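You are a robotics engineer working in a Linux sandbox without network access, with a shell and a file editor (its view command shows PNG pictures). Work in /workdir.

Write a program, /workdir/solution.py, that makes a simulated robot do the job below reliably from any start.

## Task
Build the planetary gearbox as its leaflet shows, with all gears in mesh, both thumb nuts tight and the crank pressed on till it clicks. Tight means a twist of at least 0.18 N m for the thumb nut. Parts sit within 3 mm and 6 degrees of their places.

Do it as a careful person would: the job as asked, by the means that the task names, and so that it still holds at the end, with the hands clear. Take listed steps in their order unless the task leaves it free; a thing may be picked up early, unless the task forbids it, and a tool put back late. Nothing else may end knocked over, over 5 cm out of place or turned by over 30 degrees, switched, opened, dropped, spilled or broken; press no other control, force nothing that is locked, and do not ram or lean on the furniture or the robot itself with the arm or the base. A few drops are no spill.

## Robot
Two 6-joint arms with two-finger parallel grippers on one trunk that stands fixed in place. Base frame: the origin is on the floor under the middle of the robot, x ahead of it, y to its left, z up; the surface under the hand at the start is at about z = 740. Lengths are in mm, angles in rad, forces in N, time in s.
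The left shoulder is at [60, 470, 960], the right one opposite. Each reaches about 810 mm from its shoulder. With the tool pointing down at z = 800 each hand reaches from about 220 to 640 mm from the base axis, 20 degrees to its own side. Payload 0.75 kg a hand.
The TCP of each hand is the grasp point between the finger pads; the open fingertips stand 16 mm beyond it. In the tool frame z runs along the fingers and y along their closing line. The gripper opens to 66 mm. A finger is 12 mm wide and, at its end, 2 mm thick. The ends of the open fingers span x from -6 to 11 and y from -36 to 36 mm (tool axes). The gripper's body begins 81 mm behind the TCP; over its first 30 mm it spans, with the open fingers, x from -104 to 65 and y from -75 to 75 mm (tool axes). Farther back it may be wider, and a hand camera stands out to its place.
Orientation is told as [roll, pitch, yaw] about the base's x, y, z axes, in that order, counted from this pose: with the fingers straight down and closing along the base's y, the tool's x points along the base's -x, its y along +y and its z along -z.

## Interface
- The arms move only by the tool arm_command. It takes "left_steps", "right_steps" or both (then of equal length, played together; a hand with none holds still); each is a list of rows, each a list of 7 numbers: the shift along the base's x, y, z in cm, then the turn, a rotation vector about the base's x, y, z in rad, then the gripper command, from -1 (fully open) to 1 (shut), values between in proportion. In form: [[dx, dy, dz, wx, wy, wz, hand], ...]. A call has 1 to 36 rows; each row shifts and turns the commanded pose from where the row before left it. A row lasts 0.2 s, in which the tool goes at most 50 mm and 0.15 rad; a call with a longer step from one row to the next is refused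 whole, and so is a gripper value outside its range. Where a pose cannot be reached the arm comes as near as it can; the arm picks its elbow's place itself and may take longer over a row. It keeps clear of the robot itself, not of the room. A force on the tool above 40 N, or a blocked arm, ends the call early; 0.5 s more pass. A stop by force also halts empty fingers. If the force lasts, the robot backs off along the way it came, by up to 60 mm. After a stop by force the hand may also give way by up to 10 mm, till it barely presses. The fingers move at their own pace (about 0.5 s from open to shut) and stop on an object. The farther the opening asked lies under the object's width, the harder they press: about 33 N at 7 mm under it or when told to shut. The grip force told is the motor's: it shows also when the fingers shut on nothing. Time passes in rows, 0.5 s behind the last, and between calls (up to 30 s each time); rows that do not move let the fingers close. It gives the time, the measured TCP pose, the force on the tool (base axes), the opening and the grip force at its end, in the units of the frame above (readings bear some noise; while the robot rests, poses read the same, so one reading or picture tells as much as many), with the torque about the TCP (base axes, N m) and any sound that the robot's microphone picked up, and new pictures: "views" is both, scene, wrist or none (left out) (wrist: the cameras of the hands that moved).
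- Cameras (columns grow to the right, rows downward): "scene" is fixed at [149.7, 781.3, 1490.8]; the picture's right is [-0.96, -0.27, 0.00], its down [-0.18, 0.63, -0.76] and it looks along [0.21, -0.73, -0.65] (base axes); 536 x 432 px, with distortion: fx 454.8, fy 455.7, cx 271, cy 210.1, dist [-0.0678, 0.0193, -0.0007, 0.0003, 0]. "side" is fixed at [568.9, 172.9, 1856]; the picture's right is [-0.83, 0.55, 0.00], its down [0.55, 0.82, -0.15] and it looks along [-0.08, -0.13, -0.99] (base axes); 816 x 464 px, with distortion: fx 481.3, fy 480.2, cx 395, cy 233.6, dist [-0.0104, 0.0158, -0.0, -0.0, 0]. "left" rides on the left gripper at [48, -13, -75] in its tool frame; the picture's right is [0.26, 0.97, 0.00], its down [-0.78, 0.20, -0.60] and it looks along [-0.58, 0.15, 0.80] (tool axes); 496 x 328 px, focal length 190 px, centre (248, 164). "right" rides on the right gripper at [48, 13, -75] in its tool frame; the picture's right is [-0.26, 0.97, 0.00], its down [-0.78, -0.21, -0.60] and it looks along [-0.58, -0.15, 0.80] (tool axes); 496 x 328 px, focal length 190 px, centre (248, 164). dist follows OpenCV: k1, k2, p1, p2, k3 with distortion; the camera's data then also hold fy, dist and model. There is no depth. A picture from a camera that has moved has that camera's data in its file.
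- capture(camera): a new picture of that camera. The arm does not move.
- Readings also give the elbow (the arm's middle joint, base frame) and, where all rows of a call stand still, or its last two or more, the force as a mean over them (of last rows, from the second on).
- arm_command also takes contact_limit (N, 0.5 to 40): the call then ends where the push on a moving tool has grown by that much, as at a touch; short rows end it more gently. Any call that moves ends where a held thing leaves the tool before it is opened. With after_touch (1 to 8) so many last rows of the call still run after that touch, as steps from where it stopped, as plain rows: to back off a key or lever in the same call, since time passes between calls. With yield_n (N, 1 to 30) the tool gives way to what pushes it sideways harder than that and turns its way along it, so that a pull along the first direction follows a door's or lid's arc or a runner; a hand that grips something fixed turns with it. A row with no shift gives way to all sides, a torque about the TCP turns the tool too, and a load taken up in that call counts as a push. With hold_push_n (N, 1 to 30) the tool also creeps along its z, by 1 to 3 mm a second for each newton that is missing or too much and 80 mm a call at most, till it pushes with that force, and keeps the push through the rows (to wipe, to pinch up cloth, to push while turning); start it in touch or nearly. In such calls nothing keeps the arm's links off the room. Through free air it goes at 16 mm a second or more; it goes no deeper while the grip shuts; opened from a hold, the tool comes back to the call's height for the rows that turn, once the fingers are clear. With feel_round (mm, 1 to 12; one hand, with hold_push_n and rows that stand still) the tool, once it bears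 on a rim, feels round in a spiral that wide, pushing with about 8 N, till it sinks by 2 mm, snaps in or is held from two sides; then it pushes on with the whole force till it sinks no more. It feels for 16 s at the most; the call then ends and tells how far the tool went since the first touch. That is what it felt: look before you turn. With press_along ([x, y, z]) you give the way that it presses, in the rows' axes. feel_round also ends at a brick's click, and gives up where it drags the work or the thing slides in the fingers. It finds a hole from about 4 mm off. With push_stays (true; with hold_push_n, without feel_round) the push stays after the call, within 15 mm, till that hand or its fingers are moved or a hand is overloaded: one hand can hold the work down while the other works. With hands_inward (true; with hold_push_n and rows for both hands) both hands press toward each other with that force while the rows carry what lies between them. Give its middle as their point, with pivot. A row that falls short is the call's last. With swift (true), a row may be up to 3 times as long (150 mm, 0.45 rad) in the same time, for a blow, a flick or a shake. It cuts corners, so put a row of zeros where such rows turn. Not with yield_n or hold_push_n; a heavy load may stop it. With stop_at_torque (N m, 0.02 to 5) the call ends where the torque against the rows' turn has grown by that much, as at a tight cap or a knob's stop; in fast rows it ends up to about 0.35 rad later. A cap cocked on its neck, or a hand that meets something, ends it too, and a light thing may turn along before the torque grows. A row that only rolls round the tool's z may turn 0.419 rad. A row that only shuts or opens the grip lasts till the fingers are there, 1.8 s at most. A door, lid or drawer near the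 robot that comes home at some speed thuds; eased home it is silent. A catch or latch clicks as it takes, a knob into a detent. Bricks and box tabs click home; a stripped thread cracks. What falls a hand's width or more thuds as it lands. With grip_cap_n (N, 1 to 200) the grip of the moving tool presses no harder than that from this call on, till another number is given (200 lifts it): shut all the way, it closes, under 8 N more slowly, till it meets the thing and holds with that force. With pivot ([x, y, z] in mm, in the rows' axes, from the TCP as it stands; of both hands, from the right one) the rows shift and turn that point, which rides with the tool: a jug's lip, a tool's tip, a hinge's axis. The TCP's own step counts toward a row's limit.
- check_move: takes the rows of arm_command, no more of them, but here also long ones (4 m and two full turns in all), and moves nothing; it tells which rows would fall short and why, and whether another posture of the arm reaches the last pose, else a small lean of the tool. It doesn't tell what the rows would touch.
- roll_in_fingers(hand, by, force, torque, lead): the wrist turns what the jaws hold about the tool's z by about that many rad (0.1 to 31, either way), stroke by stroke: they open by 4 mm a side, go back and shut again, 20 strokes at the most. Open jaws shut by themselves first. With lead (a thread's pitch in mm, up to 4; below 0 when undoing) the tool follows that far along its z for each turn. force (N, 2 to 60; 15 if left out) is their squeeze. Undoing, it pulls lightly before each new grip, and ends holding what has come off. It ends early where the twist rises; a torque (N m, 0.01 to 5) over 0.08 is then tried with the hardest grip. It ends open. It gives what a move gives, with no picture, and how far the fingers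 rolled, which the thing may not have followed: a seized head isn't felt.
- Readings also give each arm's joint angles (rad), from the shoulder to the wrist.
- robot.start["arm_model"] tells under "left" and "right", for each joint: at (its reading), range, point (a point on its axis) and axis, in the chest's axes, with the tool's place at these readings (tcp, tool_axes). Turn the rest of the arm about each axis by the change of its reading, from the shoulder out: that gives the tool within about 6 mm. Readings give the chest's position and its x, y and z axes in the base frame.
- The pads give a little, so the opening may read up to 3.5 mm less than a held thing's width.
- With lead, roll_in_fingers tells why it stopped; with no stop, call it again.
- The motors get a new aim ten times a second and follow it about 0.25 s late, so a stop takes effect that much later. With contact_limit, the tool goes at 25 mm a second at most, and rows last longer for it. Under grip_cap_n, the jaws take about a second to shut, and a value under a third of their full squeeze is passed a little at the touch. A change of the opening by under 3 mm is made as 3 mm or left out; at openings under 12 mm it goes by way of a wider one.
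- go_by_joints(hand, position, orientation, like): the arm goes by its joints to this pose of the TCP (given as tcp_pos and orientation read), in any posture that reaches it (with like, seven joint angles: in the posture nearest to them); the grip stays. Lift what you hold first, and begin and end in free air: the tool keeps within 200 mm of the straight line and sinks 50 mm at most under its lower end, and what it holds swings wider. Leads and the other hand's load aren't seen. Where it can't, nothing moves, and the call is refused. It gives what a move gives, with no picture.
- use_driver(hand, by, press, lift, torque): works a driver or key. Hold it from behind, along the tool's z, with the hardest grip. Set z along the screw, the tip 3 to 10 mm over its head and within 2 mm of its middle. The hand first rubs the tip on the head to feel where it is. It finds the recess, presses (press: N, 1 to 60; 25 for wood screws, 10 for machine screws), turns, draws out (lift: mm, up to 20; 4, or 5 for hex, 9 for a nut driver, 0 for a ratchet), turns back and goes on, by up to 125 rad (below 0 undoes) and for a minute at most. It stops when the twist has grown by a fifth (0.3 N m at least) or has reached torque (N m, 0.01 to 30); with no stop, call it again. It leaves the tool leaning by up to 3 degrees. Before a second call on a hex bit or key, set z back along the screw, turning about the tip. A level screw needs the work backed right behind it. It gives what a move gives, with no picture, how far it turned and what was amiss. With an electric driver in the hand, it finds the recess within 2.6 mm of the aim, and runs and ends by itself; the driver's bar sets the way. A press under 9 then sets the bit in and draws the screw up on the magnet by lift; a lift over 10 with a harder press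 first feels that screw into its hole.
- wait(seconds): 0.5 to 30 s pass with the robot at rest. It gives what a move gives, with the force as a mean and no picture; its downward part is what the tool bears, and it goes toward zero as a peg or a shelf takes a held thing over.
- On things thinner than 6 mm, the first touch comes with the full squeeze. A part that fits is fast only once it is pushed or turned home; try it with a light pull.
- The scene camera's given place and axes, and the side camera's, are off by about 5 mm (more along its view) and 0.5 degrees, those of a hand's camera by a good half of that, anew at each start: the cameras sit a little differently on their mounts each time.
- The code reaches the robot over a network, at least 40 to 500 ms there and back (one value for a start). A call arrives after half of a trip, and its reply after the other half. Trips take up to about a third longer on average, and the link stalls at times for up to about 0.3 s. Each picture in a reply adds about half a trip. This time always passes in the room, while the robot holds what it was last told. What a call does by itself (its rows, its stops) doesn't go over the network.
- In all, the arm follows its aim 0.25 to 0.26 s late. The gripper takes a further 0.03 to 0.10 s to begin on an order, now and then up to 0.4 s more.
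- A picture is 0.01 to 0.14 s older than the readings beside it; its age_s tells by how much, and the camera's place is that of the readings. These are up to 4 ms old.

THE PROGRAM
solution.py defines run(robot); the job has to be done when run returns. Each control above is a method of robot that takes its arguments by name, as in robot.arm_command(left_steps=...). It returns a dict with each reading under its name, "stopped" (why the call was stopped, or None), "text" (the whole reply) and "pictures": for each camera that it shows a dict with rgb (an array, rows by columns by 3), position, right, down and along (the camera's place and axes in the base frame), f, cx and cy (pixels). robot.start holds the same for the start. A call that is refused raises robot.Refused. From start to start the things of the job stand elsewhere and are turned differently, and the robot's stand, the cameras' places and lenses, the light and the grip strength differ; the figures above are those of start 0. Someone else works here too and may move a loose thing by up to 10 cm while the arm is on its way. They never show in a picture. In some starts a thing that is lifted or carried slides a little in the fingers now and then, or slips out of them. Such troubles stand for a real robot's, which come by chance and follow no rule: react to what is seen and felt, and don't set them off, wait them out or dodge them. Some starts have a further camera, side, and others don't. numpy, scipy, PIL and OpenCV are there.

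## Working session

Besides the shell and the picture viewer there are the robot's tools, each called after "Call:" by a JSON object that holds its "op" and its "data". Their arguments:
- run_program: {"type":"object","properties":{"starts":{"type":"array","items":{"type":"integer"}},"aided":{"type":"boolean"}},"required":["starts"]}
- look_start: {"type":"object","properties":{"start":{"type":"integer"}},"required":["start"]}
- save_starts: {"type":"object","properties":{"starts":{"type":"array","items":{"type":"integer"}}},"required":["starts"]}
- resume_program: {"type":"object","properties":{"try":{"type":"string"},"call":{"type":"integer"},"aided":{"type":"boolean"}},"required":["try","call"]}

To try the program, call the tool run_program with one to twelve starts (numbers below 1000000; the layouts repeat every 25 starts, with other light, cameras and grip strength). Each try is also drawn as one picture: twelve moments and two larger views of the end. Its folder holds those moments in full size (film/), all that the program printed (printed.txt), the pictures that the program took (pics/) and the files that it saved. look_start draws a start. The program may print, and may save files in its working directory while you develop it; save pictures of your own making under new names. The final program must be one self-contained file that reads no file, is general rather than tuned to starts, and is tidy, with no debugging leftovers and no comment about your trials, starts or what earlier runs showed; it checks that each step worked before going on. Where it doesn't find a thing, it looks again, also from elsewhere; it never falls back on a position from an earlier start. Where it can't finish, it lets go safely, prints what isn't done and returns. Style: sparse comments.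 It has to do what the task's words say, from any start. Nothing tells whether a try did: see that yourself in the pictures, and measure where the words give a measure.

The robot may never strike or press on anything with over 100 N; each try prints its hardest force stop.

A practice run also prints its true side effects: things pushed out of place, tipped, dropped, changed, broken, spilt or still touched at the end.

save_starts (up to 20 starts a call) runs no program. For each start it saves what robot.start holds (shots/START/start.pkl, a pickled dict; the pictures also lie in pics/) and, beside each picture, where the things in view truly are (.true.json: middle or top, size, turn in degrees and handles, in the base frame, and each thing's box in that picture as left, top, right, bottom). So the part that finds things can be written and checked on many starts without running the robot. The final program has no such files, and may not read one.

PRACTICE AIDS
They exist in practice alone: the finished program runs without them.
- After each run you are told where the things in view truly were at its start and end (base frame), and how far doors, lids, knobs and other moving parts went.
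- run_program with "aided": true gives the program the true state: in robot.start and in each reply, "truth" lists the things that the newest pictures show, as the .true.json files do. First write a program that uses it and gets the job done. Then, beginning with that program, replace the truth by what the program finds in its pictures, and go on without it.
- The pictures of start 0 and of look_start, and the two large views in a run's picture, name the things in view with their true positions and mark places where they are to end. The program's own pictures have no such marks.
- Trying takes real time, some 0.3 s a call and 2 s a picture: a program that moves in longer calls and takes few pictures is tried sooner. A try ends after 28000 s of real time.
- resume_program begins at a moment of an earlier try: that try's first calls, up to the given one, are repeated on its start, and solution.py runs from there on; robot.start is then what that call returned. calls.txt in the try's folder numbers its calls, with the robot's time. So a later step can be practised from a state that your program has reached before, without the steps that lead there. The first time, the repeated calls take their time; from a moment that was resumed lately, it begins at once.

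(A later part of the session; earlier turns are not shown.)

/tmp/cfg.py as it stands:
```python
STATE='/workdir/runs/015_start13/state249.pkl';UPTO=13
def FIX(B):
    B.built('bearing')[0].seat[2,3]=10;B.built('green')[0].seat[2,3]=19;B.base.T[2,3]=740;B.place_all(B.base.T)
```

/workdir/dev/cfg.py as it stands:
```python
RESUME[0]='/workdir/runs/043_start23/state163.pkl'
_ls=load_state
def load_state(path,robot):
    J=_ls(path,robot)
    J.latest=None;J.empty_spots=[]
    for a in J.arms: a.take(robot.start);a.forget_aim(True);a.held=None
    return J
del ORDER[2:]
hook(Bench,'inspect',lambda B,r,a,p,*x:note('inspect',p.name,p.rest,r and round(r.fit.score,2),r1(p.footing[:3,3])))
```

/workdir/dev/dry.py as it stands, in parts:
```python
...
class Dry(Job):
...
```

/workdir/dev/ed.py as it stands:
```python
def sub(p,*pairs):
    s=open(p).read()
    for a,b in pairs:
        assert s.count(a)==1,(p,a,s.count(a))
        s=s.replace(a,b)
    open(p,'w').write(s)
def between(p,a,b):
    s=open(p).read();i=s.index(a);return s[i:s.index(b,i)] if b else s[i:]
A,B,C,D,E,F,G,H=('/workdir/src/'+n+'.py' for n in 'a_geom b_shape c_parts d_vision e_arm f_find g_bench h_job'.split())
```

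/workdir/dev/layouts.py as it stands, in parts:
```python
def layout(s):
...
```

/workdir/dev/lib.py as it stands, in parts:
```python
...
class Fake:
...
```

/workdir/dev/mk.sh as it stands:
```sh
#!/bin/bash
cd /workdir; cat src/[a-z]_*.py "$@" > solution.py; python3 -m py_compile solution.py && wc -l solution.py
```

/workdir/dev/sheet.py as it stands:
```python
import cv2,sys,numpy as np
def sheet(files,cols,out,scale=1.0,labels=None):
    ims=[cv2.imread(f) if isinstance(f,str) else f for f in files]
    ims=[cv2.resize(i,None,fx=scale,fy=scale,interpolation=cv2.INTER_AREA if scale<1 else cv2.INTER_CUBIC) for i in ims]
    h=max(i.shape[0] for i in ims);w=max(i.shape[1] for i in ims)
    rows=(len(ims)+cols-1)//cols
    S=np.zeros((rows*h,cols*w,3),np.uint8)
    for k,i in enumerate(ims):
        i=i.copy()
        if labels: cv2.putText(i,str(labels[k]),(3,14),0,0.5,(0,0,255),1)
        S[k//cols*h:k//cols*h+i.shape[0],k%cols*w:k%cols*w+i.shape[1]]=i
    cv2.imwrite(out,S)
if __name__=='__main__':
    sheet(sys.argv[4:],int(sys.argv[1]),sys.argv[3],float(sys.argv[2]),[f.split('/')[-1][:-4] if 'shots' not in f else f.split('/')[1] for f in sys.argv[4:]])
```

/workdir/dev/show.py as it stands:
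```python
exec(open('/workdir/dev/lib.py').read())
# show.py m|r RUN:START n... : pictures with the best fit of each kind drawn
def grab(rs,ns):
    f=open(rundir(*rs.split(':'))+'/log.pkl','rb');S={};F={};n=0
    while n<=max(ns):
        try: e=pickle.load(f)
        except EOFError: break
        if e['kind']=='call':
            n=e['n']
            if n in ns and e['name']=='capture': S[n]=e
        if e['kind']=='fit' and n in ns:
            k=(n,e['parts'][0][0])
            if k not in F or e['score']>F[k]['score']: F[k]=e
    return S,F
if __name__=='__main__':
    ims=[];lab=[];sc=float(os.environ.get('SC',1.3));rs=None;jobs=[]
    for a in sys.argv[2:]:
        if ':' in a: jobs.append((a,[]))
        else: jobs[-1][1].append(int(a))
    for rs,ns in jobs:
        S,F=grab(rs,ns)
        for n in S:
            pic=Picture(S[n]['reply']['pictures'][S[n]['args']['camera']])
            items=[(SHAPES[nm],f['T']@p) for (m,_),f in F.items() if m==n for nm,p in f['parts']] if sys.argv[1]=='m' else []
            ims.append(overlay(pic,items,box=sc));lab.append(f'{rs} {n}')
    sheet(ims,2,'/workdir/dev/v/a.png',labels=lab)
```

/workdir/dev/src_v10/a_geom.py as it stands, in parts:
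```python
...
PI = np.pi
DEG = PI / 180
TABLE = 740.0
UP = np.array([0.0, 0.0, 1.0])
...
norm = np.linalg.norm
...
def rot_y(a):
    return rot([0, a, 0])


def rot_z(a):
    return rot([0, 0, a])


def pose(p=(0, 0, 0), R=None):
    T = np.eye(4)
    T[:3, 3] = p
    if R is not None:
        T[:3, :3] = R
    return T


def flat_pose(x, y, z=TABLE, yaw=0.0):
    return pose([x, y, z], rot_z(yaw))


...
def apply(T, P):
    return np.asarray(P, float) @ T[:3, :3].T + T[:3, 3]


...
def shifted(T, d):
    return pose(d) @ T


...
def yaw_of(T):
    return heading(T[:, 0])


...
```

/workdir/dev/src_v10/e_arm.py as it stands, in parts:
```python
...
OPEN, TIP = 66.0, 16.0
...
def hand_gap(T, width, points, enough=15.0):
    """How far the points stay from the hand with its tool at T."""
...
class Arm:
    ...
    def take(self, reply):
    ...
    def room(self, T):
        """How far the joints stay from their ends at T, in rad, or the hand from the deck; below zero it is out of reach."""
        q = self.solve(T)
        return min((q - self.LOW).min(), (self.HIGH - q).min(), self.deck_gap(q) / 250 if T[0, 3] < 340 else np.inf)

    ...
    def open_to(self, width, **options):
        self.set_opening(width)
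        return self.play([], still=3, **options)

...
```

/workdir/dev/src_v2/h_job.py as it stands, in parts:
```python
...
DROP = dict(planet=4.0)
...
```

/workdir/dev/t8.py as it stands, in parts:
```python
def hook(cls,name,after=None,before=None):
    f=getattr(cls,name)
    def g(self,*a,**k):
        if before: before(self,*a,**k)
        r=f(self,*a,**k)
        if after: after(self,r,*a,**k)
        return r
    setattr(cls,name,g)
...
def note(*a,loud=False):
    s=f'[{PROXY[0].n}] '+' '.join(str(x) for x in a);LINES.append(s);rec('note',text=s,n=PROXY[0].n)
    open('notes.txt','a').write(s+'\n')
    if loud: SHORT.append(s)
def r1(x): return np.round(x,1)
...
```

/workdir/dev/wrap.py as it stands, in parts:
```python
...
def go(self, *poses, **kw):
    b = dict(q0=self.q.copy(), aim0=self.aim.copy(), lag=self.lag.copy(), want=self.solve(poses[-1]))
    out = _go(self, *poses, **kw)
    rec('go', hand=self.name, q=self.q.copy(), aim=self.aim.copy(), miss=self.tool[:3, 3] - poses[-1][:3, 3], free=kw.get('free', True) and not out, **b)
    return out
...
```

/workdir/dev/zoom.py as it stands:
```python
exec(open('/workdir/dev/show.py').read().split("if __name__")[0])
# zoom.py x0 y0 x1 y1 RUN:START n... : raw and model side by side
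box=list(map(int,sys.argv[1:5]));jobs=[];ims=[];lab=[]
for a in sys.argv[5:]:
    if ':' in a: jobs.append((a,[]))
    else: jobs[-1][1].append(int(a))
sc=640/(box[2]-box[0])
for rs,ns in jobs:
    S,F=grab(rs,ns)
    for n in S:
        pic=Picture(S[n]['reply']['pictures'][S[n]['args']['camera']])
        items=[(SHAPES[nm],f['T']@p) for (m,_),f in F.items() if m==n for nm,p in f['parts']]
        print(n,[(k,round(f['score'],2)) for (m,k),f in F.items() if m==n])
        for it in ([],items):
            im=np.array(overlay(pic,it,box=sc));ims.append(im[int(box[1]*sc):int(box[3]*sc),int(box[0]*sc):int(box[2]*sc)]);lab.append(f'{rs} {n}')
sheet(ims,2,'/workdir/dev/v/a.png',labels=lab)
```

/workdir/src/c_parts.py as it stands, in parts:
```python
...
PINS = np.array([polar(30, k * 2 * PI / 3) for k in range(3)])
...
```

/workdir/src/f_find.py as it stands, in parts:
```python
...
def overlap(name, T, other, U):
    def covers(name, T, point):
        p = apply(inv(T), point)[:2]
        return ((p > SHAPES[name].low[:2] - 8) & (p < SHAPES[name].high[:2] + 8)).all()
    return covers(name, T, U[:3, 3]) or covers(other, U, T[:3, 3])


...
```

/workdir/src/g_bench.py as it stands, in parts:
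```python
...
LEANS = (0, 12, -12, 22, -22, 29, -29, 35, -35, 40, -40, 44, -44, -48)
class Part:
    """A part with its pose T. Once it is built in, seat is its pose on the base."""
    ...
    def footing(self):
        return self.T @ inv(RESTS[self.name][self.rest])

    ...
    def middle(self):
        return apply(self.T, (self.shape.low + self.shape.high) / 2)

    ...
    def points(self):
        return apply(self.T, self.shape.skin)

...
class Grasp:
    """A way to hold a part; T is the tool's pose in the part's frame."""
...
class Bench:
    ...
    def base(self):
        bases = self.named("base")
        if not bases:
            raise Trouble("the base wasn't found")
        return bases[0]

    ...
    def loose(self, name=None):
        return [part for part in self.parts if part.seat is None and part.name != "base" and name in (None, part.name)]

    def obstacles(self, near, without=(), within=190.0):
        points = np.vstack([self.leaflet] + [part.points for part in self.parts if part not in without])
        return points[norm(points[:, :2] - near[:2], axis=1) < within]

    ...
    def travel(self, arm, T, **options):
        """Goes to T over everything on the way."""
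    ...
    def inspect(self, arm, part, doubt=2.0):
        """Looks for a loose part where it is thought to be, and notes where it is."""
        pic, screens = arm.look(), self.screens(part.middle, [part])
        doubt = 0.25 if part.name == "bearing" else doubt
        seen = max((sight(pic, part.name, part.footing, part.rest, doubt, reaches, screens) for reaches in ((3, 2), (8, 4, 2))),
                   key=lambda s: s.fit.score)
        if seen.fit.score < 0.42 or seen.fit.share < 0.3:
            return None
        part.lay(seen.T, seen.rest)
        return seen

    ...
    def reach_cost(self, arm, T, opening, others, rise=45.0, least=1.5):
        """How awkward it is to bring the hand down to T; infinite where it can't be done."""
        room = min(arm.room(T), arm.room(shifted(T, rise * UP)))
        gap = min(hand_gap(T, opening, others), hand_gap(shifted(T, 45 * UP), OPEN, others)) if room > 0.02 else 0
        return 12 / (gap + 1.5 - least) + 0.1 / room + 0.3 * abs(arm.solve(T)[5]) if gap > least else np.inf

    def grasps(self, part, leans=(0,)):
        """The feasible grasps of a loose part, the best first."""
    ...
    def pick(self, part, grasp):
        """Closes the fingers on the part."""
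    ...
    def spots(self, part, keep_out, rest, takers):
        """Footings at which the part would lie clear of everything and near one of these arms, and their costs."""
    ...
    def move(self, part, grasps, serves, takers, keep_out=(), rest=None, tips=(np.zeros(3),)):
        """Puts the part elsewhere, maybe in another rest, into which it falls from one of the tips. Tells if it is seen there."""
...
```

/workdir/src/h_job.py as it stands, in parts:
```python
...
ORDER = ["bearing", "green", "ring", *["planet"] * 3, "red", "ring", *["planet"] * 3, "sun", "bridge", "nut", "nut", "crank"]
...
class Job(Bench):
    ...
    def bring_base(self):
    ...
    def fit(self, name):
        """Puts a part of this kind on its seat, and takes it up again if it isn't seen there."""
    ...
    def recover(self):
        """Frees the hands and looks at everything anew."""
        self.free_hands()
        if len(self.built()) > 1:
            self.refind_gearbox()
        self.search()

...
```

Call:
{"op": "resume_program", "data": {"try": "043_start23", "call": 175}}

```text
start 23: the program ran to its end; ended at 647 s after 136 calls; force stops 0; side effects: none; picture: runs/050_start23/film.png
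truly, at the start (base frame, mm): gearbox base middle [506.0, 110.0, 786.0], turned 4.0 degrees; thrust bearing middle [270.0, 106.0, 744.0], turned 79.0 degrees; pulley carrier middle [408.0, -397.0, 755.0], turned 73.0 degrees; geared carrier middle [461.0, -75.0, 756.0], turned -79.0 degrees; ring gear middle [519.0, 266.0, 750.0], turned 89.0 degrees; ring gear middle [338.0, 341.0, 750.0], turned 31.0 degrees; planet gear middle [565.0, -74.0, 747.0], turned -101.0 degrees; planet gear middle [473.0, -267.0, 747.0], turned -47.0 degrees; planet gear middle [343.0, 6.0, 747.0], turned -13.0 degrees; planet gear middle [241.0, -174.0, 747.0], turned 61.0 degrees; planet gear middle [399.0, 12.0, 747.0], turned 2.0 degrees; planet gear middle [319.0, -201.0, 747.0], turned -59.0 degrees; sun gear middle [428.0, -194.0, 758.0], turned 141.0 degrees; bridge bar middle [297.0, 161.0, 744.0], turned -177.0 degrees; thumb nut middle [630.0, 311.0, 747.0], turned -86.0 degrees; thumb nut middle [358.0, 216.0, 747.0], turned -24.0 degrees
truly, at the end (base frame, mm): gearbox base middle [347.0, 2.0, 786.0], turned 29.0 degrees; thrust bearing middle [347.0, 2.0, 755.0], turned 124.0 degrees; pulley carrier middle [342.0, -2.0, 774.0], turned -151.0 degrees; geared carrier middle [461.0, -75.0, 756.0], turned -79.0 degrees; ring gear middle [519.0, 266.0, 750.0], turned 89.0 degrees; ring gear middle [338.0, 341.0, 750.0], turned 31.0 degrees; planet gear middle [565.0, -74.0, 747.0], turned -101.0 degrees; planet gear middle [473.0, -267.0, 747.0], turned -47.0 degrees; planet gear middle [391.0, -116.0, 747.0], turned -13.0 degrees; planet gear middle [241.0, -174.0, 747.0], turned 61.0 degrees; planet gear middle [423.0, 216.0, 747.0], turned 2.0 degrees; planet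 gear middle [319.0, -201.0, 747.0], turned -59.0 degrees; sun gear middle [428.0, -194.0, 758.0], turned 141.0 degrees; bridge bar middle [297.0, 161.0, 744.0], turned -177.0 degrees; thumb nut middle [630.0, 311.0, 747.0], turned -86.0 degrees; thumb nut middle [358.0, 216.0, 747.0], turned -24.0 degrees
[166] TROUBLE the green isn't where it was | [256] slid green [4.8 0.6 0.4] [ 0.7 -1.1 -1.4] | DONE
```

```bash
cd /workdir; cat runs/050_start23/notes.txt | cut -c1-150; sed -i 's/043_start23\/state163/041_start19\/state196/' dev/cfg.py; ls runs/041_start19/state*; dev/mk.sh dev/wrap.py dev/t8.py dev/cfg.py
```

```text
[163] STEP 3 the green
[165] reaim [-0.3 -3.8 -4.3]
[166] inspect green 0 None [ 410.2 -401.9  740. ]
[166] TROUBLE the green isn't where it was
[210] search 17 []
[212] inspect green 1 0.51 [ 338.5 -140.5  737.5]
[217] inspect green 1 0.52 [ 338.3 -141.   739.9]
[220] inspect green 1 0.49 [ 338.4 -141.   740.4]
[221] pick green right lean 0 at [ 346.2 -131.4  764.4] w 8.4 cost 1.7
[229] lower green short 2.2 miss [-2.2 -0.9] F [-3.2 -2.3  8.7]
[232] put [ 432.5 -329.2  764.1]
[233] inspect green 1 0.52 [ 428.9 -337.2  740.1]
[235] inspect green 1 0.45 [ 430.2 -334.5  736.5]
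[242] inspect green 1 0.42 [ 431.5 -333.9  739.4]
[250] inspect green 1 0.48 [ 431.4 -333.3  739.4]
[251] pick green right lean 38 at [ 439.  -324.   763.5] w 8.4 cost 4.5
[256] slid green [4.8 0.6 0.4] [ 0.7 -1.1 -1.4]
[260] lower green short 2.6 miss [-0.2  0.2] F [-6.2 -3.1  8.4]
[263] put [ 395.  -353.5  740. ]
[264] inspect green 0 0.6 [ 399.4 -353.7  741.9]
[266] inspect green 0 0.61 [ 398.3 -352.4  742.6]
[270] inspect green 0 0.59 [ 398.7 -352.6  742.2]
[274] inspect green 0 0.62 [ 399.  -352.7  741.9]
[275] pick green right lean 0 at [ 399.  -352.7  741.9] w 58.9 cost 1.3
[293] lower green short -0.2 miss [-0.7 -0.7] F [-1.9 -4.8  5.3]
[293] inserted green [ 1.4  0.6 -0.2]
[297] stands green -0.3 True score 0.58 [ 0.4 -0.6] None
runs/041_start19/state154.pkl
runs/041_start19/state196.pkl
runs/041_start19/state91.pkl
2051 solution.py
```

Call:
{"op": "resume_program", "data": {"try": "041_start19", "call": 210}}

```text
start 19: the program ran to its end; ended at 1002 s after 242 calls; force stops 0; side effects: none; picture: runs/051_start19/film.png
truly, at the start (base frame, mm): gearbox base middle [518.0, 33.0, 786.0], turned 116.0 degrees; thrust bearing middle [341.0, -295.0, 744.0], turned 57.0 degrees; pulley carrier middle [571.0, -150.0, 755.0], turned 11.0 degrees; geared carrier middle [328.0, -81.0, 756.0], turned -52.0 degrees; ring gear middle [540.0, 219.0, 750.0], turned -89.0 degrees; ring gear middle [349.0, 192.0, 750.0], turned -91.0 degrees; planet gear middle [581.0, -285.0, 747.0], turned 141.0 degrees; planet gear middle [421.0, -336.0, 747.0], turned 79.0 degrees; planet gear middle [495.0, -150.0, 747.0], turned 49.0 degrees; planet gear middle [509.0, -261.0, 747.0], turned -136.0 degrees; planet gear middle [284.0, -311.0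, 747.0], turned -57.0 degrees; planet gear middle [465.0, -470.0, 747.0], turned 173.0 degrees; sun gear middle [387.0, -234.0, 758.0], turned -99.0 degrees; bridge bar middle [341.0, 36.0, 744.0], turned 159.0 degrees; thumb nut middle [672.0, 255.0, 747.0], turned -62.0 degrees; thumb nut middle [566.0, 371.0, 747.0], turned -14.0 degrees
truly, at the end (base frame, mm): gearbox base middle [346.0, 3.0, 786.0], turned 45.0 degrees; thrust bearing middle [345.0, 3.0, 755.0], turned 70.0 degrees; pulley carrier middle [339.0, 5.0, 774.0], turned 165.0 degrees; geared carrier middle [429.0, -173.0, 756.0], turned -52.0 degrees; ring gear middle [540.0, 219.0, 750.0], turned -89.0 degrees; ring gear middle [349.0, 192.0, 750.0], turned -91.0 degrees; planet gear middle [581.0, -285.0, 747.0], turned 141.0 degrees; planet gear middle [421.0, -336.0, 747.0], turned 79.0 degrees; planet gear middle [484.0, -152.0, 747.0], turned 45.0 degrees; planet gear middle [509.0, -261.0, 747.0], turned -136.0 degrees; planet gear middle [284.0, -311.0, 747.0], turned -57.0 degrees; planet gear middle [465.0, -470.0, 747.0], turned 173.0 degrees; sun gear middle [387.0, -234.0, 758.0], turned -99.0 degrees; bridge bar middle [420.0, 329.0, 744.0], turned 179.0 degrees; thumb nut middle [672.0, 255.0, 747.0], turned -62.0 degrees; thumb nut middle [566.0, 371.0, 747.0], turned -14.0 degrees
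[198] TROUBLE the green isn't where it was | [327] search 16 ['planet'] | DONE
```

```bash
cd /workdir; cat runs/051_start19/notes.txt | cut -c1-150; python3 dev/zoom.py 130 60 380 240 050:23 220 242 250
```

```text
[196] STEP 3 the green
[198] inspect green 0 None [ 570.5 -154.4  740. ]
[198] TROUBLE the green isn't where it was
[215] reaim [ 1.3 -0.5  4.9]
[217] reaim [-1.3  1.8 -5.8]
[226] reaim [-2.3  0.4 -4.5]
[268] reaim [-2.8 -0.8 -4.8]
[289] reaim [-1.8  0.7 -5.3]
[310] reaim [-2.2 -2.8 -5.8]
[327] search 16 ['planet']
[329] inspect green 3 0.68 [ 493.7 -154.   742.5]
[335] inspect green 3 0.67 [ 493.5 -153.8  742.2]
[337] inspect green 3 0.65 [ 493.4 -153.9  742.4]
[338] pick green right lean 0 at [ 493.3 -154.   771.6] w 45.8 cost 1.1
[343] lower green short -0.1 miss [-0.2 -1.9] F [-2.1  0.2  9.6]
[346] put [ 519.9 -363.8  769.2]
[347] inspect green 3 0.71 [ 521.5 -362.7  740.6]
[349] inspect green 3 0.68 [ 521.5 -362.6  741.4]
[352] inspect green 3 0.75 [ 521.3 -362.5  741.1]
[358] inspect green 3 0.71 [ 521.3 -362.6  741.2]
[359] pick green right lean 21 at [ 521.3 -362.7  770.4] w 45.8 cost 2.7
[366] lower green short 0.8 miss [-0.6 -0.6] F [-4.9  0.7  7.3]
[369] put [ 516.8 -366.8  767.9]
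[370] inspect green 1 0.67 [ 522.8 -361.8  739.5]
[372] inspect green 1 0.54 [ 520.3 -364.   738.1]
[375] inspect green 1 0.52 [ 519.8 -364.   739.2]
[378] inspect green 1 0.57 [ 520.2 -363.8  738.9]
[379] pick green right lean 21 at [ 511.4 -372.3  762.9] w 8.5 cost 3.2
[387] lower green short -0.1 miss [-0.2  0.4] F [-4.7  0.8  4.1]
[390] put [ 550.2 -408.5  743.7]
[391] inspect green 0 0.67 [ 554.5 -405.1  739.3]
[393] inspect green 0 0.66 [ 551.8 -406.3  739.4]
[398] inspect green 0 0.66 [ 552.  -406.1  739.5]
[403] inspect green 0 0.64 [ 551.9 -406.   739.1]
[404] pick green right lean 0 at [ 551.9 -406.   739.1] w 59.9 cost 1.3
[425] lower green short 45.3 miss [ 0.5 -0.1] F [-3.4 -5.1 10. ]
[432] lower green short 0.4 miss [ 1.3 -0.1] F [-4.5 -6.3  5. ]
[432] inserted green [-0.3  1.3  0.4]
[436] stands green 0.5 True score 0.61 [-0.3  0.5] None
220 [('green', 0.49)]
242 [('green', 0.42)]
250 [('green', 0.48)]
```

View /workdir/dev/v/a.png

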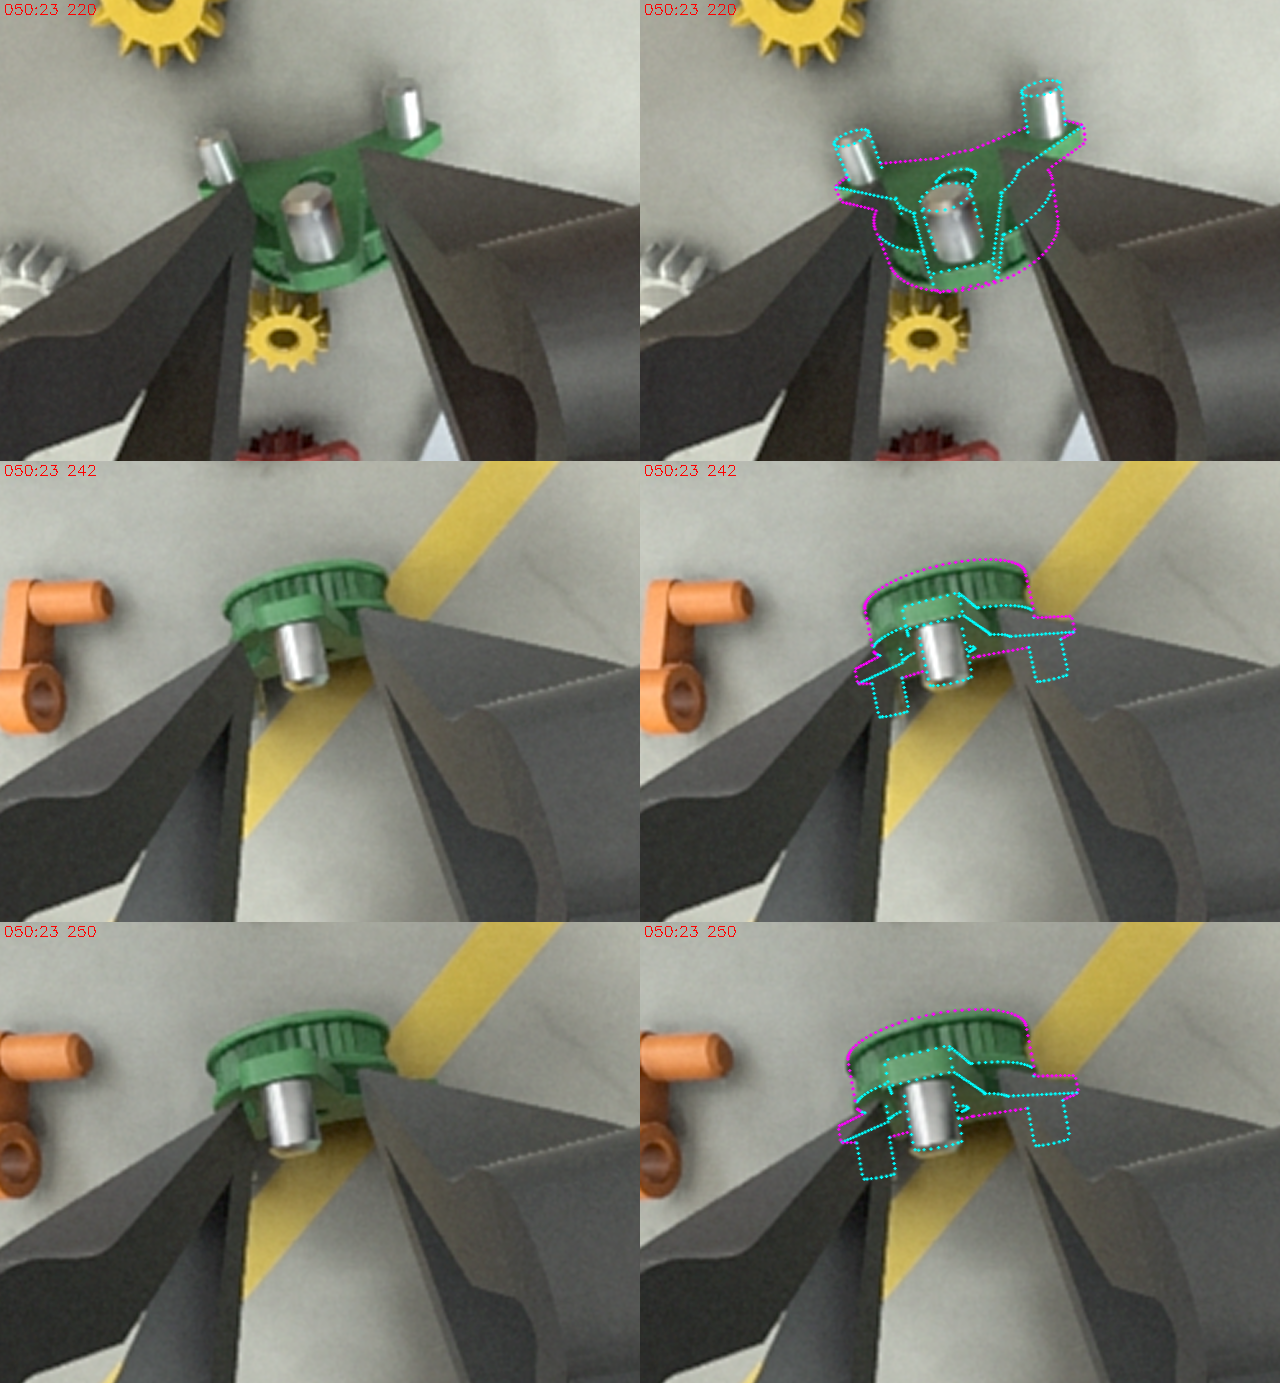

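```bash
cd /workdir; cat > /tmp/e.py <<'E'
exec(open('/workdir/dev/ed.py').read())
sub(G,("if seen.fit.score < 0.42 or seen.fit.share < 0.3:","if seen.fit.score < (0.38 if part.rest else 0.42) or seen.fit.share < 0.3:"))
E
python3 /tmp/e.py; grep -h "STEP 8" runs/049_start46/notes.txt runs/049_start48/notes.txt;  grep -h "STEP 13" runs/049_start46/notes.txt runs/049_start48/notes.txt; cat > dev/drop.py <<'E'
_ls=load_state
def load_state(path,robot):
    J=_ls(path,robot)
    for a in J.arms: a.take(robot.start)
    part=J.loose(DROP[0])[0];g=J.grasps(part)[0];arm=g.arm;J.pick(part,g)
    F,c=J.spots(part,(),0,[arm]);done=False
    for f in F[::7]:
        for s in (1,-1):
            T=shifted(f@g.T,DROP[2]*UP)@pose([0,0,12])@pose(R=rot_y(s*DROP[1]*DEG))@pose([0,0,-12])
            if arm.room(T)>0.05 and hand_gap(T,OPEN,J.obstacles(T[:3,3],[part]))>10 and np.hypot(*(T[:2,3]-[350,0]))>190: done=True;break
        if done: break
    J.travel(arm,T);arm.open_to(OPEN);arm.held=None;arm.go(shifted(arm.tool,50*UP))
    part.T=flat_pose(600,500);J.empty_spots=[];J.recover()
    note('found',[(p.rest,r1(p.middle)) for p in J.loose(DROP[0])],loud=True)
    return J
hook(Bench,'inspect',lambda B,r,a,p,*x:note('inspect',p.name,p.rest,r and round(r.fit.score,2),r1(p.footing[:3,3])))
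E
N=$(grep -h "STEP 8" runs/049_start46/notes.txt | tr -d '[' | cut -d']' -f1); cat > dev/cfg.py <<E
RESUME[0]='/workdir/runs/049_start46/state$N.pkl';DROP=('red',75,60)
del ORDER[7:]
E
dev/mk.sh dev/wrap.py dev/t8.py dev/cfg.py dev/drop.py; echo $N
```

```text
[302] STEP 8 the red
[336] STEP 8 the red
[455] STEP 13 the sun
[624] STEP 13 the sun
2060 solution.py
302
```

Call:
{"op": "resume_program", "data": {"try": "049_start46", "call": 302}}

```text
start 46: the program ran to its end; ended at 799 s after 83 calls; force stops 0; side effects: none; picture: runs/052_start46/film.png
truly, at the start (base frame, mm): gearbox base middle [480.0, -152.0, 786.0], turned -90.0 degrees; thrust bearing middle [599.0, -152.0, 744.0], turned -41.0 degrees; pulley carrier middle [606.0, -381.0, 755.0], turned -135.0 degrees; geared carrier middle [447.0, -402.0, 756.0], turned -29.0 degrees; ring gear middle [529.0, 98.0, 750.0], turned 85.0 degrees; ring gear middle [372.0, 80.0, 750.0], turned 2.0 degrees; planet gear middle [317.0, -446.0, 747.0], turned 34.0 degrees; planet gear middle [673.0, -234.0, 747.0], turned -115.0 degrees; planet gear middle [390.0, -502.0, 747.0], turned -99.0 degrees; planet gear middle [492.0, -588.0, 747.0], turned 21.0 degrees; planet gear middle [604.0, -581.0, 747.0], turned -44.0 degrees; planet gear middle [531.0, -296.0, 747.0], turned 22.0 degrees; sun gear middle [320.0, -19.0, 758.0], turned 165.0 degrees; bridge bar middle [347.0, -218.0, 744.0], turned -61.0 degrees; thumb nut middle [584.0, -42.0, 747.0], turned -156.0 degrees; thumb nut middle [511.0, 216.0, 747.0], turned 129.0 degrees
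truly, at the end (base frame, mm): gearbox base middle [355.0, 1.0, 786.0], turned -129.0 degrees; thrust bearing middle [355.0, 1.0, 754.0], turned -18.0 degrees; pulley carrier middle [354.0, -6.0, 774.0], turned -99.0 degrees; geared carrier middle [352.0, 7.0, 792.0], turned 116.0 degrees; ring gear middle [529.0, 98.0, 750.0], turned 85.0 degrees; ring gear middle [355.0, 1.0, 781.0], turned 50.0 degrees; planet gear middle [317.0, -446.0, 747.0], turned 34.0 degrees; planet gear middle [673.0, -234.0, 747.0], turned -115.0 degrees; planet gear middle [383.0, 12.0, 783.0], turned 91.0 degrees; planet gear middle [332.0, 19.0, 783.0], turned 180.0 degrees; planet gear middle [604.0, -581.0, 747.0], turned -44.0 degrees; planet gear middle [351.0, -29.0, 783.0], turned -87.0 degrees; sun gear middle [307.0, 118.0, 758.0], turned 162.0 degrees; bridge bar middle [347.0, -218.0, 744.0], turned -61.0 degrees; thumb nut middle [584.0, -42.0, 747.0], turned -156.0 degrees; thumb nut middle [511.0, 216.0, 747.0], turned 129.0 degrees
[58] found [(0, array([ 486. , -391.8,  756.1]))] | DONE
```

```bash
cd /workdir; cat > dev/drop2.py <<'E'
_ls=load_state
def load_state(path,robot):
    J=_ls(path,robot)
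    for a in J.arms: a.take(robot.start)
    part=J.loose('red')[0];axis=np.array([0,-1.,0])
    G=[Grasp(arm,part,PINS[0]+22*UP,PI/2+f,10.,l*DEG) for arm in J.arms for f in (0,PI) for l in (-44,-36,36,44)]
    for k in range(3):
        if k: part.T=part.T@pose(R=rot_z(2*PI/3))
        g=[g for g in G if g.T[0,2]<0 and J.reach_cost(g.arm,part.T@g.T,24,J.obstacles(part.middle,[part]))<np.inf]
        if g: break
    note('side',J.move(part,g,lambda p:True,J.arms,rest=1,tips=np.outer([0,-5],axis)*DEG),loud=True)
    J.fetch_only=True
    if DROP:
        g=[g for g in J.grasps(part,(-44,-36,36,44)) if abs(g.T[1,1])>.9 and g.T[2,2]>0.3]
        note('over',J.move(part,g,lambda p:True,J.arms,rest=4,tips=np.outer([0,-10,-20],axis)*DEG),loud=True)
    part.T=flat_pose(600,500);J.empty_spots=[];J.recover()
    note('found',[(p.rest,r1(p.middle)) for p in J.loose('red')],loud=True)
    return J
hook(Bench,'inspect',lambda B,r,a,p,*x:note('inspect',p.name,p.rest,r and round(r.fit.score,2),r1(p.footing[:3,3])))
E
cat > dev/cfg.py <<E
RESUME[0]='/workdir/runs/049_start46/state302.pkl';DROP=True
del ORDER[7:]
E
dev/mk.sh dev/wrap.py dev/t8.py dev/cfg.py dev/drop2.py
```

```text
2063 solution.py
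```

Call:
{"op": "resume_program", "data": {"try": "049_start46", "call": 302}}

```text
start 46: the program crashed; ended at 665 s after 23 calls; force stops 0; side effects: none; picture: runs/053_start46/film.png
truly, at the start (base frame, mm): gearbox base middle [480.0, -152.0, 786.0], turned -90.0 degrees; thrust bearing middle [599.0, -152.0, 744.0], turned -41.0 degrees; pulley carrier middle [606.0, -381.0, 755.0], turned -135.0 degrees; geared carrier middle [447.0, -402.0, 756.0], turned -29.0 degrees; ring gear middle [529.0, 98.0, 750.0], turned 85.0 degrees; ring gear middle [372.0, 80.0, 750.0], turned 2.0 degrees; planet gear middle [317.0, -446.0, 747.0], turned 34.0 degrees; planet gear middle [673.0, -234.0, 747.0], turned -115.0 degrees; planet gear middle [390.0, -502.0, 747.0], turned -99.0 degrees; planet gear middle [492.0, -588.0, 747.0], turned 21.0 degrees; planet gear middle [604.0, -581.0, 747.0], turned -44.0 degrees; planet gear middle [531.0, -296.0, 747.0], turned 22.0 degrees; sun gear middle [320.0, -19.0, 758.0], turned 165.0 degrees; bridge bar middle [347.0, -218.0, 744.0], turned -61.0 degrees; thumb nut middle [584.0, -42.0, 747.0], turned -156.0 degrees; thumb nut middle [511.0, 216.0, 747.0], turned 129.0 degrees
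truly, at the end (base frame, mm): gearbox base middle [355.0, 1.0, 786.0], turned -129.0 degrees; geared carrier middle [451.0, -371.0, 756.0], turned -29.0 degrees; ring gear middle [529.0, 98.0, 750.0], turned 85.0 degrees; ring gear middle [355.0, 1.0, 781.0], turned 51.0 degrees; planet gear middle [317.0, -446.0, 747.0], turned 34.0 degrees; planet gear middle [673.0, -234.0, 747.0], turned -115.0 degrees; planet gear middle [332.0, 19.0, 783.0], turned -180.0 degrees; planet gear middle [604.0, -581.0, 747.0], turned -44.0 degrees; planet gear middle [351.0, -29.0, 783.0], turned -88.0 degrees; sun gear middle [307.0, 118.0, 758.0], turned 162.0 degrees; bridge bar middle [347.0, -218.0, 744.0], turned -61.0 degrees; thumb nut middle [584.0, -42.0, 747.0], turned -156.0 degrees; thumb nut middle [511.0, 216.0, 747.0], turned 129.0 degrees; hand crank middle [296.0, -359.0, 750.0], turned 26.0 degrees; spring rest middle [495.0, 630.0, 743.0], turned -90.0 degrees; hex screwdriver middle [597.0, 619.0, 816.0], turned -90.0 degrees
[21] side False | [23] TROUBLE the red isn't where it was
Traceback (most recent call last):
  File "solution.py", line 2029, in run
    job=load_state(RESUME[0],robot) if RESUME[0] else Job(robot)
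        ~~~~~~~~~~^^^^^^^^^^^^^^^^^
  File "solution.py", line 2059, in load_state
    note('over',J.move(part,g,lambda p:True,J.arms,rest=4,tips=np.outer([0,-10,-20],axis)*DEG),loud=True)
                ~~~~~~^^^^^^^^^^^^^^^^^^^^^^^^^^^^^^^^^^^^^^^^^^^^^^^^^^^^^^^^^^^^^^^^^^^^^^^^
  File "solution.py", line 1416, in move
    self.pick(part, grasp)
    ~~~~~~~~~^^^^^^^^^^^^^
  File "solution.py", line 1981, in g
    r=f(self,*a,**k)
  File "solution.py", line 1262, in pick
    raise Trouble(f"the {part.name} isn't where it was")
<run_path>.Trouble: the red isn't where it was
```

```bash
cd /workdir; cat dev/dry2.py | head -40; cat dev/layouts.py; python3 - <<'E'
exec(open('/workdir/dev/lib.py').read());exec(open('/workdir/dev/layouts.py').read())
for k in range(25):
    P=[Part(n,T) for n,T in layout(k) if n!='crank']
    g=sorted(min(norm(p.points[::2,None,:2]-q.points[None,::2,:2],axis=2).min() for q in P if q is not p) for p in P)
    X=np.array([p.T[:2,3] for p in P]);b=[p for p in P if p.name=='base'][0]
    print(k,len(P),'gap',np.round(g[:6:2]),'x',X[:,0].min().round(),X[:,0].max().round(),'y',X[:,1].min().round(),X[:,1].max().round(),'base',b.T[:2,3].round(),'far',round(max(min(norm(x-[60,470]),norm(x-[60,-470])) for x in X)))
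E
```

```text
exec(open('/workdir/dev/dry.py').read().split("if __name__")[0])
P=[(565,-145),(607,-128),(523,-96),(265,46),(683,-468),(495,-350),(640,-60)]
for x,y in P:
    out=[]
    for yaw in range(0,360,40):
        B=Dry(Fake(st));B.ev=[];B.put_area=np.array([[245.,-450],[640,380]])
        B.parts=[Part('base',flat_pose(352,0,yaw=0.6)),Part('crank',flat_pose(x,y,yaw=yaw*DEG)@pose([-15,10,0]),2)];B.base.seat=np.eye(4)
        if x<300: B.base.T=flat_pose(375,-30,yaw=0.6)
        B.leaflet=apply(flat_pose(735,0),[[0.55*z-3,y,z] for y in np.arange(-220,221,8) for z in np.arange(0,270,12)])
        try: B.fit('crank');out.append(str(len(B.ev)))
        except Trouble as e: out.append('F'+str(len(B.ev)))
    print(x,y,' '.join(out),flush=True)
def layout(s):
    T={}
    for s2 in (s,s+25):
        got={}
        for f in glob.glob(f'/workdir/shots/{s2}/pics/*.true.json'):
            for t in json.load(open(f))['things']:
                if t['name'] in NAMES: got[(t['name'],tuple(t['centre']))]=t
        if len(got)>len(T): T=got
    return [(NAMES[t['name']],true_pose(t)[1] if t['tilt']<10 else flat_pose(*t['centre'][:2])) for t in T.values()]
0 16 gap [33. 36. 40.] x 262.0 700.0 y -313.0 404.0 base [432. 120.] far 678
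1 15 gap [26. 29. 36.] x 296.0 670.0 y -483.0 324.0 base [514. -29.] far 720
2 16 gap [29. 30. 35.] x 285.0 680.0 y -322.0 441.0 base [455.  68.] far 683
3 16 gap [28. 32. 38.] x 309.0 689.0 y -464.0 288.0 base [481.  -7.] far 711
4 16 gap [21. 29. 29.] x 338.0 730.0 y -421.0 363.0 base [521. -18.] far 696
5 16 gap [23. 28. 31.] x 285.0 663.0 y -335.0 437.0 base [456.  69.] far 701
6 16 gap [30. 35. 44.] x 286.0 618.0 y -387.0 425.0 base [469.  34.] far 688
7 16 gap [26. 33. 38.] x 307.0 656.0 y -428.0 301.0 base [473.  19.] far 694
8 16 gap [25. 25. 35.] x 295.0 670.0 y -386.0 406.0 base [536.  84.] far 627
9 16 gap [28. 31. 35.] x 273.0 659.0 y -478.0 318.0 base [491. -20.] far 694
10 16 gap [22. 39. 41.] x 285.0 680.0 y -470.0 255.0 base [ 484. -113.] far 711
11 16 gap [34. 37. 43.] x 304.0 586.0 y -386.0 414.0 base [554.  56.] far 645
12 16 gap [37. 40. 42.] x 332.0 613.0 y -326.0 487.0 base [600. 101.] far 680
13 16 gap [19. 33. 38.] x 307.0 644.0 y -378.0 371.0 base [413.  14.] far 710
14 16 gap [20. 32. 37.] x 292.0 729.0 y -400.0 288.0 base [558. -30.] far 686
15 16 gap [27. 39. 41.] x 278.0 674.0 y -453.0 371.0 base [554. -36.] far 658
16 16 gap [23. 33. 50.] x 271.0 674.0 y -414.0 383.0 base [421.  13.] far 660
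17 16 gap [32. 42. 42.] x 306.0 636.0 y -345.0 394.0 base [480.  89.] far 715
18 16 gap [28. 30. 39.] x 296.0 637.0 y -447.0 276.0 base [482.  10.] far 708
19 16 gap [24. 30. 31.] x 284.0 672.0 y -470.0 371.0 base [518.  33.] far 649
20 16 gap [37. 42. 44.] x 223.0 566.0 y -264.0 454.0 base [381. 130.] far 622
21 16 gap [34. 40. 45.] x 317.0 673.0 y -588.0 216.0 base [ 480. -152.] far 677
22 16 gap [31. 32. 43.] x 339.0 733.0 y -474.0 287.0 base [ 523. -102.] far 696
23 16 gap [21. 23. 24.] x 241.0 630.0 y -402.0 341.0 base [506. 110.] far 642
24 16 gap [36. 43. 44.] x 314.0 753.0 y -334.0 383.0 base [617.  36.] far 709
```

```bash
cd /workdir; cat > dev/dry4.py <<'E'
exec(open('/workdir/dev/dry.py').read().split("if __name__")[0])
def make(seed):
    rng=np.random.default_rng(seed)
    while True:
        L=[(n,T) for n,T in layout(int(rng.integers(25))) if n!='crank'];X=np.array([T[:2,3] for _,T in L]);c=(X.min(0)+X.max(0))/2
        M=flat_pose(rng.uniform(430,535),rng.uniform(-150,110),0,rng.uniform(-6,6)*DEG)@flat_pose(-c[0],-c[1],0)
        parts=[]
        def ok(p): return all(norm(q.points[::3,None,:2]-p.points[None,::3,:2],axis=2).min()>19 and not overlap(q.name,q.T,p.name,p.footing) for q in parts if norm(q.T[:2,3]-p.T[:2,3])<200) and min(norm(p.T[:2,3]-[60,470]),norm(p.T[:2,3]-[60,-470]))<725
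        L+=[('crank',None)]+[('nut',None)]*(2-sum(n=='nut' for n,_ in L))
        for n,T in L:
            for k in range(60):
                xy=(M@T)[:2,3]+rng.uniform(-25,25,2) if T is not None else apply(M,[c[0]+rng.uniform(-190,190),c[1]+rng.uniform(-330,330),0])[:2]
                p=Part(n,flat_pose(*xy,yaw=rng.uniform(0,6.3)),2*(n=='crank'))
                if ok(p) and p.points[:,0].min()>205: parts.append(p);break
            else: break
        else: return parts,M@flat_pose(X[:,0].max()+55,c[1],TABLE),apply(M,[X[:,0].min(),c[1],0])[0]-30
if __name__=='__main__':
  for k in range(int(sys.argv[1]),int(sys.argv[2]),int(sys.argv[3])):
    B=Dry(Fake(st));B.ev=[];t0=time.time();B.parts,sheet_,edge=make(k)
    B.leaflet=apply(sheet_,[[0.55*z-3,y,z] for y in np.arange(-220,221,8) for z in np.arange(0,270,12)])
    P=np.vstack([p.points for p in B.parts]);B.put_area=np.array([[max(min(edge,290),245),P[:,1].min()-10],[640,P[:,1].max()+10]])
    try:
        B.bring_base()
        for n in ORDER: B.fit(n)
    except (Trouble,IndexError) as e: B.ev.append('FAIL '+str(e)+str([(p.middle[:2].round()) for p in B.loose(n) ] if B.base.seat is not None else B.base.T[:2,3].round()))
    print(k,f'{time.time()-t0:.0f}s',' '.join(B.ev),flush=True)
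E
export OMP_NUM_THREADS=1; timeout 560 python3 dev/dry4.py 0 200 2 > /tmp/o0 2>&1 & timeout 560 python3 dev/dry4.py 1 200 2 > /tmp/o1 2>&1; wait; cat /tmp/o0 /tmp/o1 | wc -l; grep -h "FAIL\|Error" /tmp/o0 /tmp/o1 | cut -c1-260; head -3 /tmp/o0; cat /tmp/o0 /tmp/o1 | grep -o '[a-z]*[LR][-0-9]*![0-9+]*([^)]*)' | sort | awk -F'[!+(]' '$2>12||$3>12' | head -30
```

```text
101
50 11s (reR) (brL) [basel-12 20] beR (grR-22) grR riL plR plR plR reR riL plR (plR-12) plR (plR-22) plR suR brL nuL (nuL-22) nuL FAIL there is no way to move the crank[array([ 752., -291.])]
70 6s [baser0 50] (beL-22) beL grR riL plR plR plR (reR-12) reR riL plR plR (plR-35) plR (suR-12) suR brR nuL nuL FAIL there is no way to move the crank[array([665.,  67.])]
11 15s (plR) [basel0 40] (beL-44) beL grR riL plR plR plR reR riL plR plR (plR-12) plR suR brL nuL nuL (crR) (crR) (crR) (crR) (crR) (crR) (crR) FAIL the crank can't be taken to its seat[array([ 335., -275.])]
31 1s FAIL there is no way to move the bridge[384.  20.]
35 10s (reR) (plR) [basel0 -150] beR grR riL plR plR plR reR riL (plR-12) plR (plR12) plR FAIL there is no way to move the planet[array([241., -43.])]
43 21s (riR) (brR) (crL-22) [baser-12 -130] beR grR riR plR plR plR reR riL plR plR plR suR brR nuL nuL (crL) (crL) (crL) (crL) (crL) (crL) (crL) FAIL the crank can't be taken to its seat[array([450., 123.])]
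0 17s (riL) (suL) (crL-12) [baser0 -140] (beR-12) beR grR riL plR plR plR reR riL plR plR (plR-22) plR suL brR nuL (nuL-29) nuL (crL-44) crL
2 7s (brR) [basel0 40] beL grR riL plR plR plL (reL-35) reL riL plR plR plR (suR-22) suR brR nuL (nuL-12) nuL (crL29) crL
4 15s (reL) (plR) (crL) [basel0 20] beR (grL-35) grL riL plR plR plL reL riL (plL-22) plL (plR-22) plR (plR-29) plR suR brL (nuL-12) nuL (nuL-12) nuL (crL29) crL
```

```bash
cd /workdir; cat > dev/dry5.py <<'E'
exec(open('/workdir/dev/dry4.py').read().rsplit("if __name__",1)[0])
ims=[]
for k in map(int,sys.argv[1:]):
    B=Dry(Fake(st));B.ev=[];t0=time.time();B.parts,sheet_,edge=make(k)
    B.leaflet=apply(sheet_,[[0.55*z-3,y,z] for y in np.arange(-220,221,8) for z in np.arange(0,270,12)])
    P=np.vstack([p.points for p in B.parts]);B.put_area=np.array([[max(min(edge,290),245),P[:,1].min()-10],[640,P[:,1].max()+10]])
    im=np.full((520,760,3),255,np.uint8)
    def draw(P,c):
        for x,y in P[:,:2]: cv2.circle(im,(int(380-y*.7),int(620-x*.7)),0,c,1)
    draw(P,(200,200,200));draw(B.leaflet[B.leaflet[:,2]<TABLE+20],(0,160,0))
    put=B.put;B.put=lambda a,T:(put(a,T),B.ev.append(str(T[:2,3].round())+'%.0f'%(yaw_of(T)/DEG)) if 'cr' in B.ev[-1] else 0)
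    try:
        B.bring_base()
        for n in ORDER: B.fit(n)
    except Trouble as e: B.ev.append('FAIL '+str(e))
    for p in B.parts: draw(p.points,(0,0,200) if p.seat is None else (0,0,0))
    print(k,' '.join(B.ev[-16:]),[(p.name,len(B.grasps(p,LEANS))) for p in B.loose()],flush=True);ims.append(im)
sheet(ims,2,'/workdir/dev/v/a.png',labels=sys.argv[1:])
E
OMP_NUM_THREADS=1 python3 dev/dry5.py 50 70 11 31 35 43 | cut -c1-420
```

```text
50 plR plR plR reR riL plR (plR-12) plR (plR-22) plR suR brL nuL (nuL-22) nuL FAIL there is no way to move the crank [('crank', 0)]
70 plR plR plR (reR-12) reR riL plR plR (plR-35) plR (suR-12) suR brR nuL nuL FAIL there is no way to move the crank [('crank', 0)]
11 nuL (crR) [ 323. -284.]-55 (crR) [ 338. -254.]-55 (crR) [ 338. -254.]-55 (crR) [ 338. -254.]-55 (crR) [ 338. -254.]-55 (crR) [ 338. -254.]-55 (crR) [ 338. -254.]-55 FAIL the crank can't be taken to its seat [('crank', 33)]
31 FAIL there is no way to move the bridge [('bearing', 223), ('green', 124), ('red', 534), ('ring', 369), ('ring', 441), ('planet', 91), ('planet', 141), ('planet', 130), ('planet', 113), ('planet', 118), ('planet', 71), ('sun', 161), ('bridge', 0), ('nut', 43), ('nut', 212), ('crank', 36)]
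35 (reR) (plR) [basel0 -150] beR grR riL plR plR plR reR riL (plR-12) plR (plR12) plR FAIL there is no way to move the planet [('planet', 0), ('sun', 145), ('bridge', 56), ('nut', 245), ('nut', 199), ('crank', 19)]
43 nuL (crL) [444. 144.]-29 (crL) [444. 144.]-29 (crL) [444. 144.]-29 (crL) [444. 144.]-29 (crL) [444. 144.]-29 (crL) [444. 144.]-29 (crL) [444. 144.]-29 FAIL the crank can't be taken to its seat [('crank', 29)]
```

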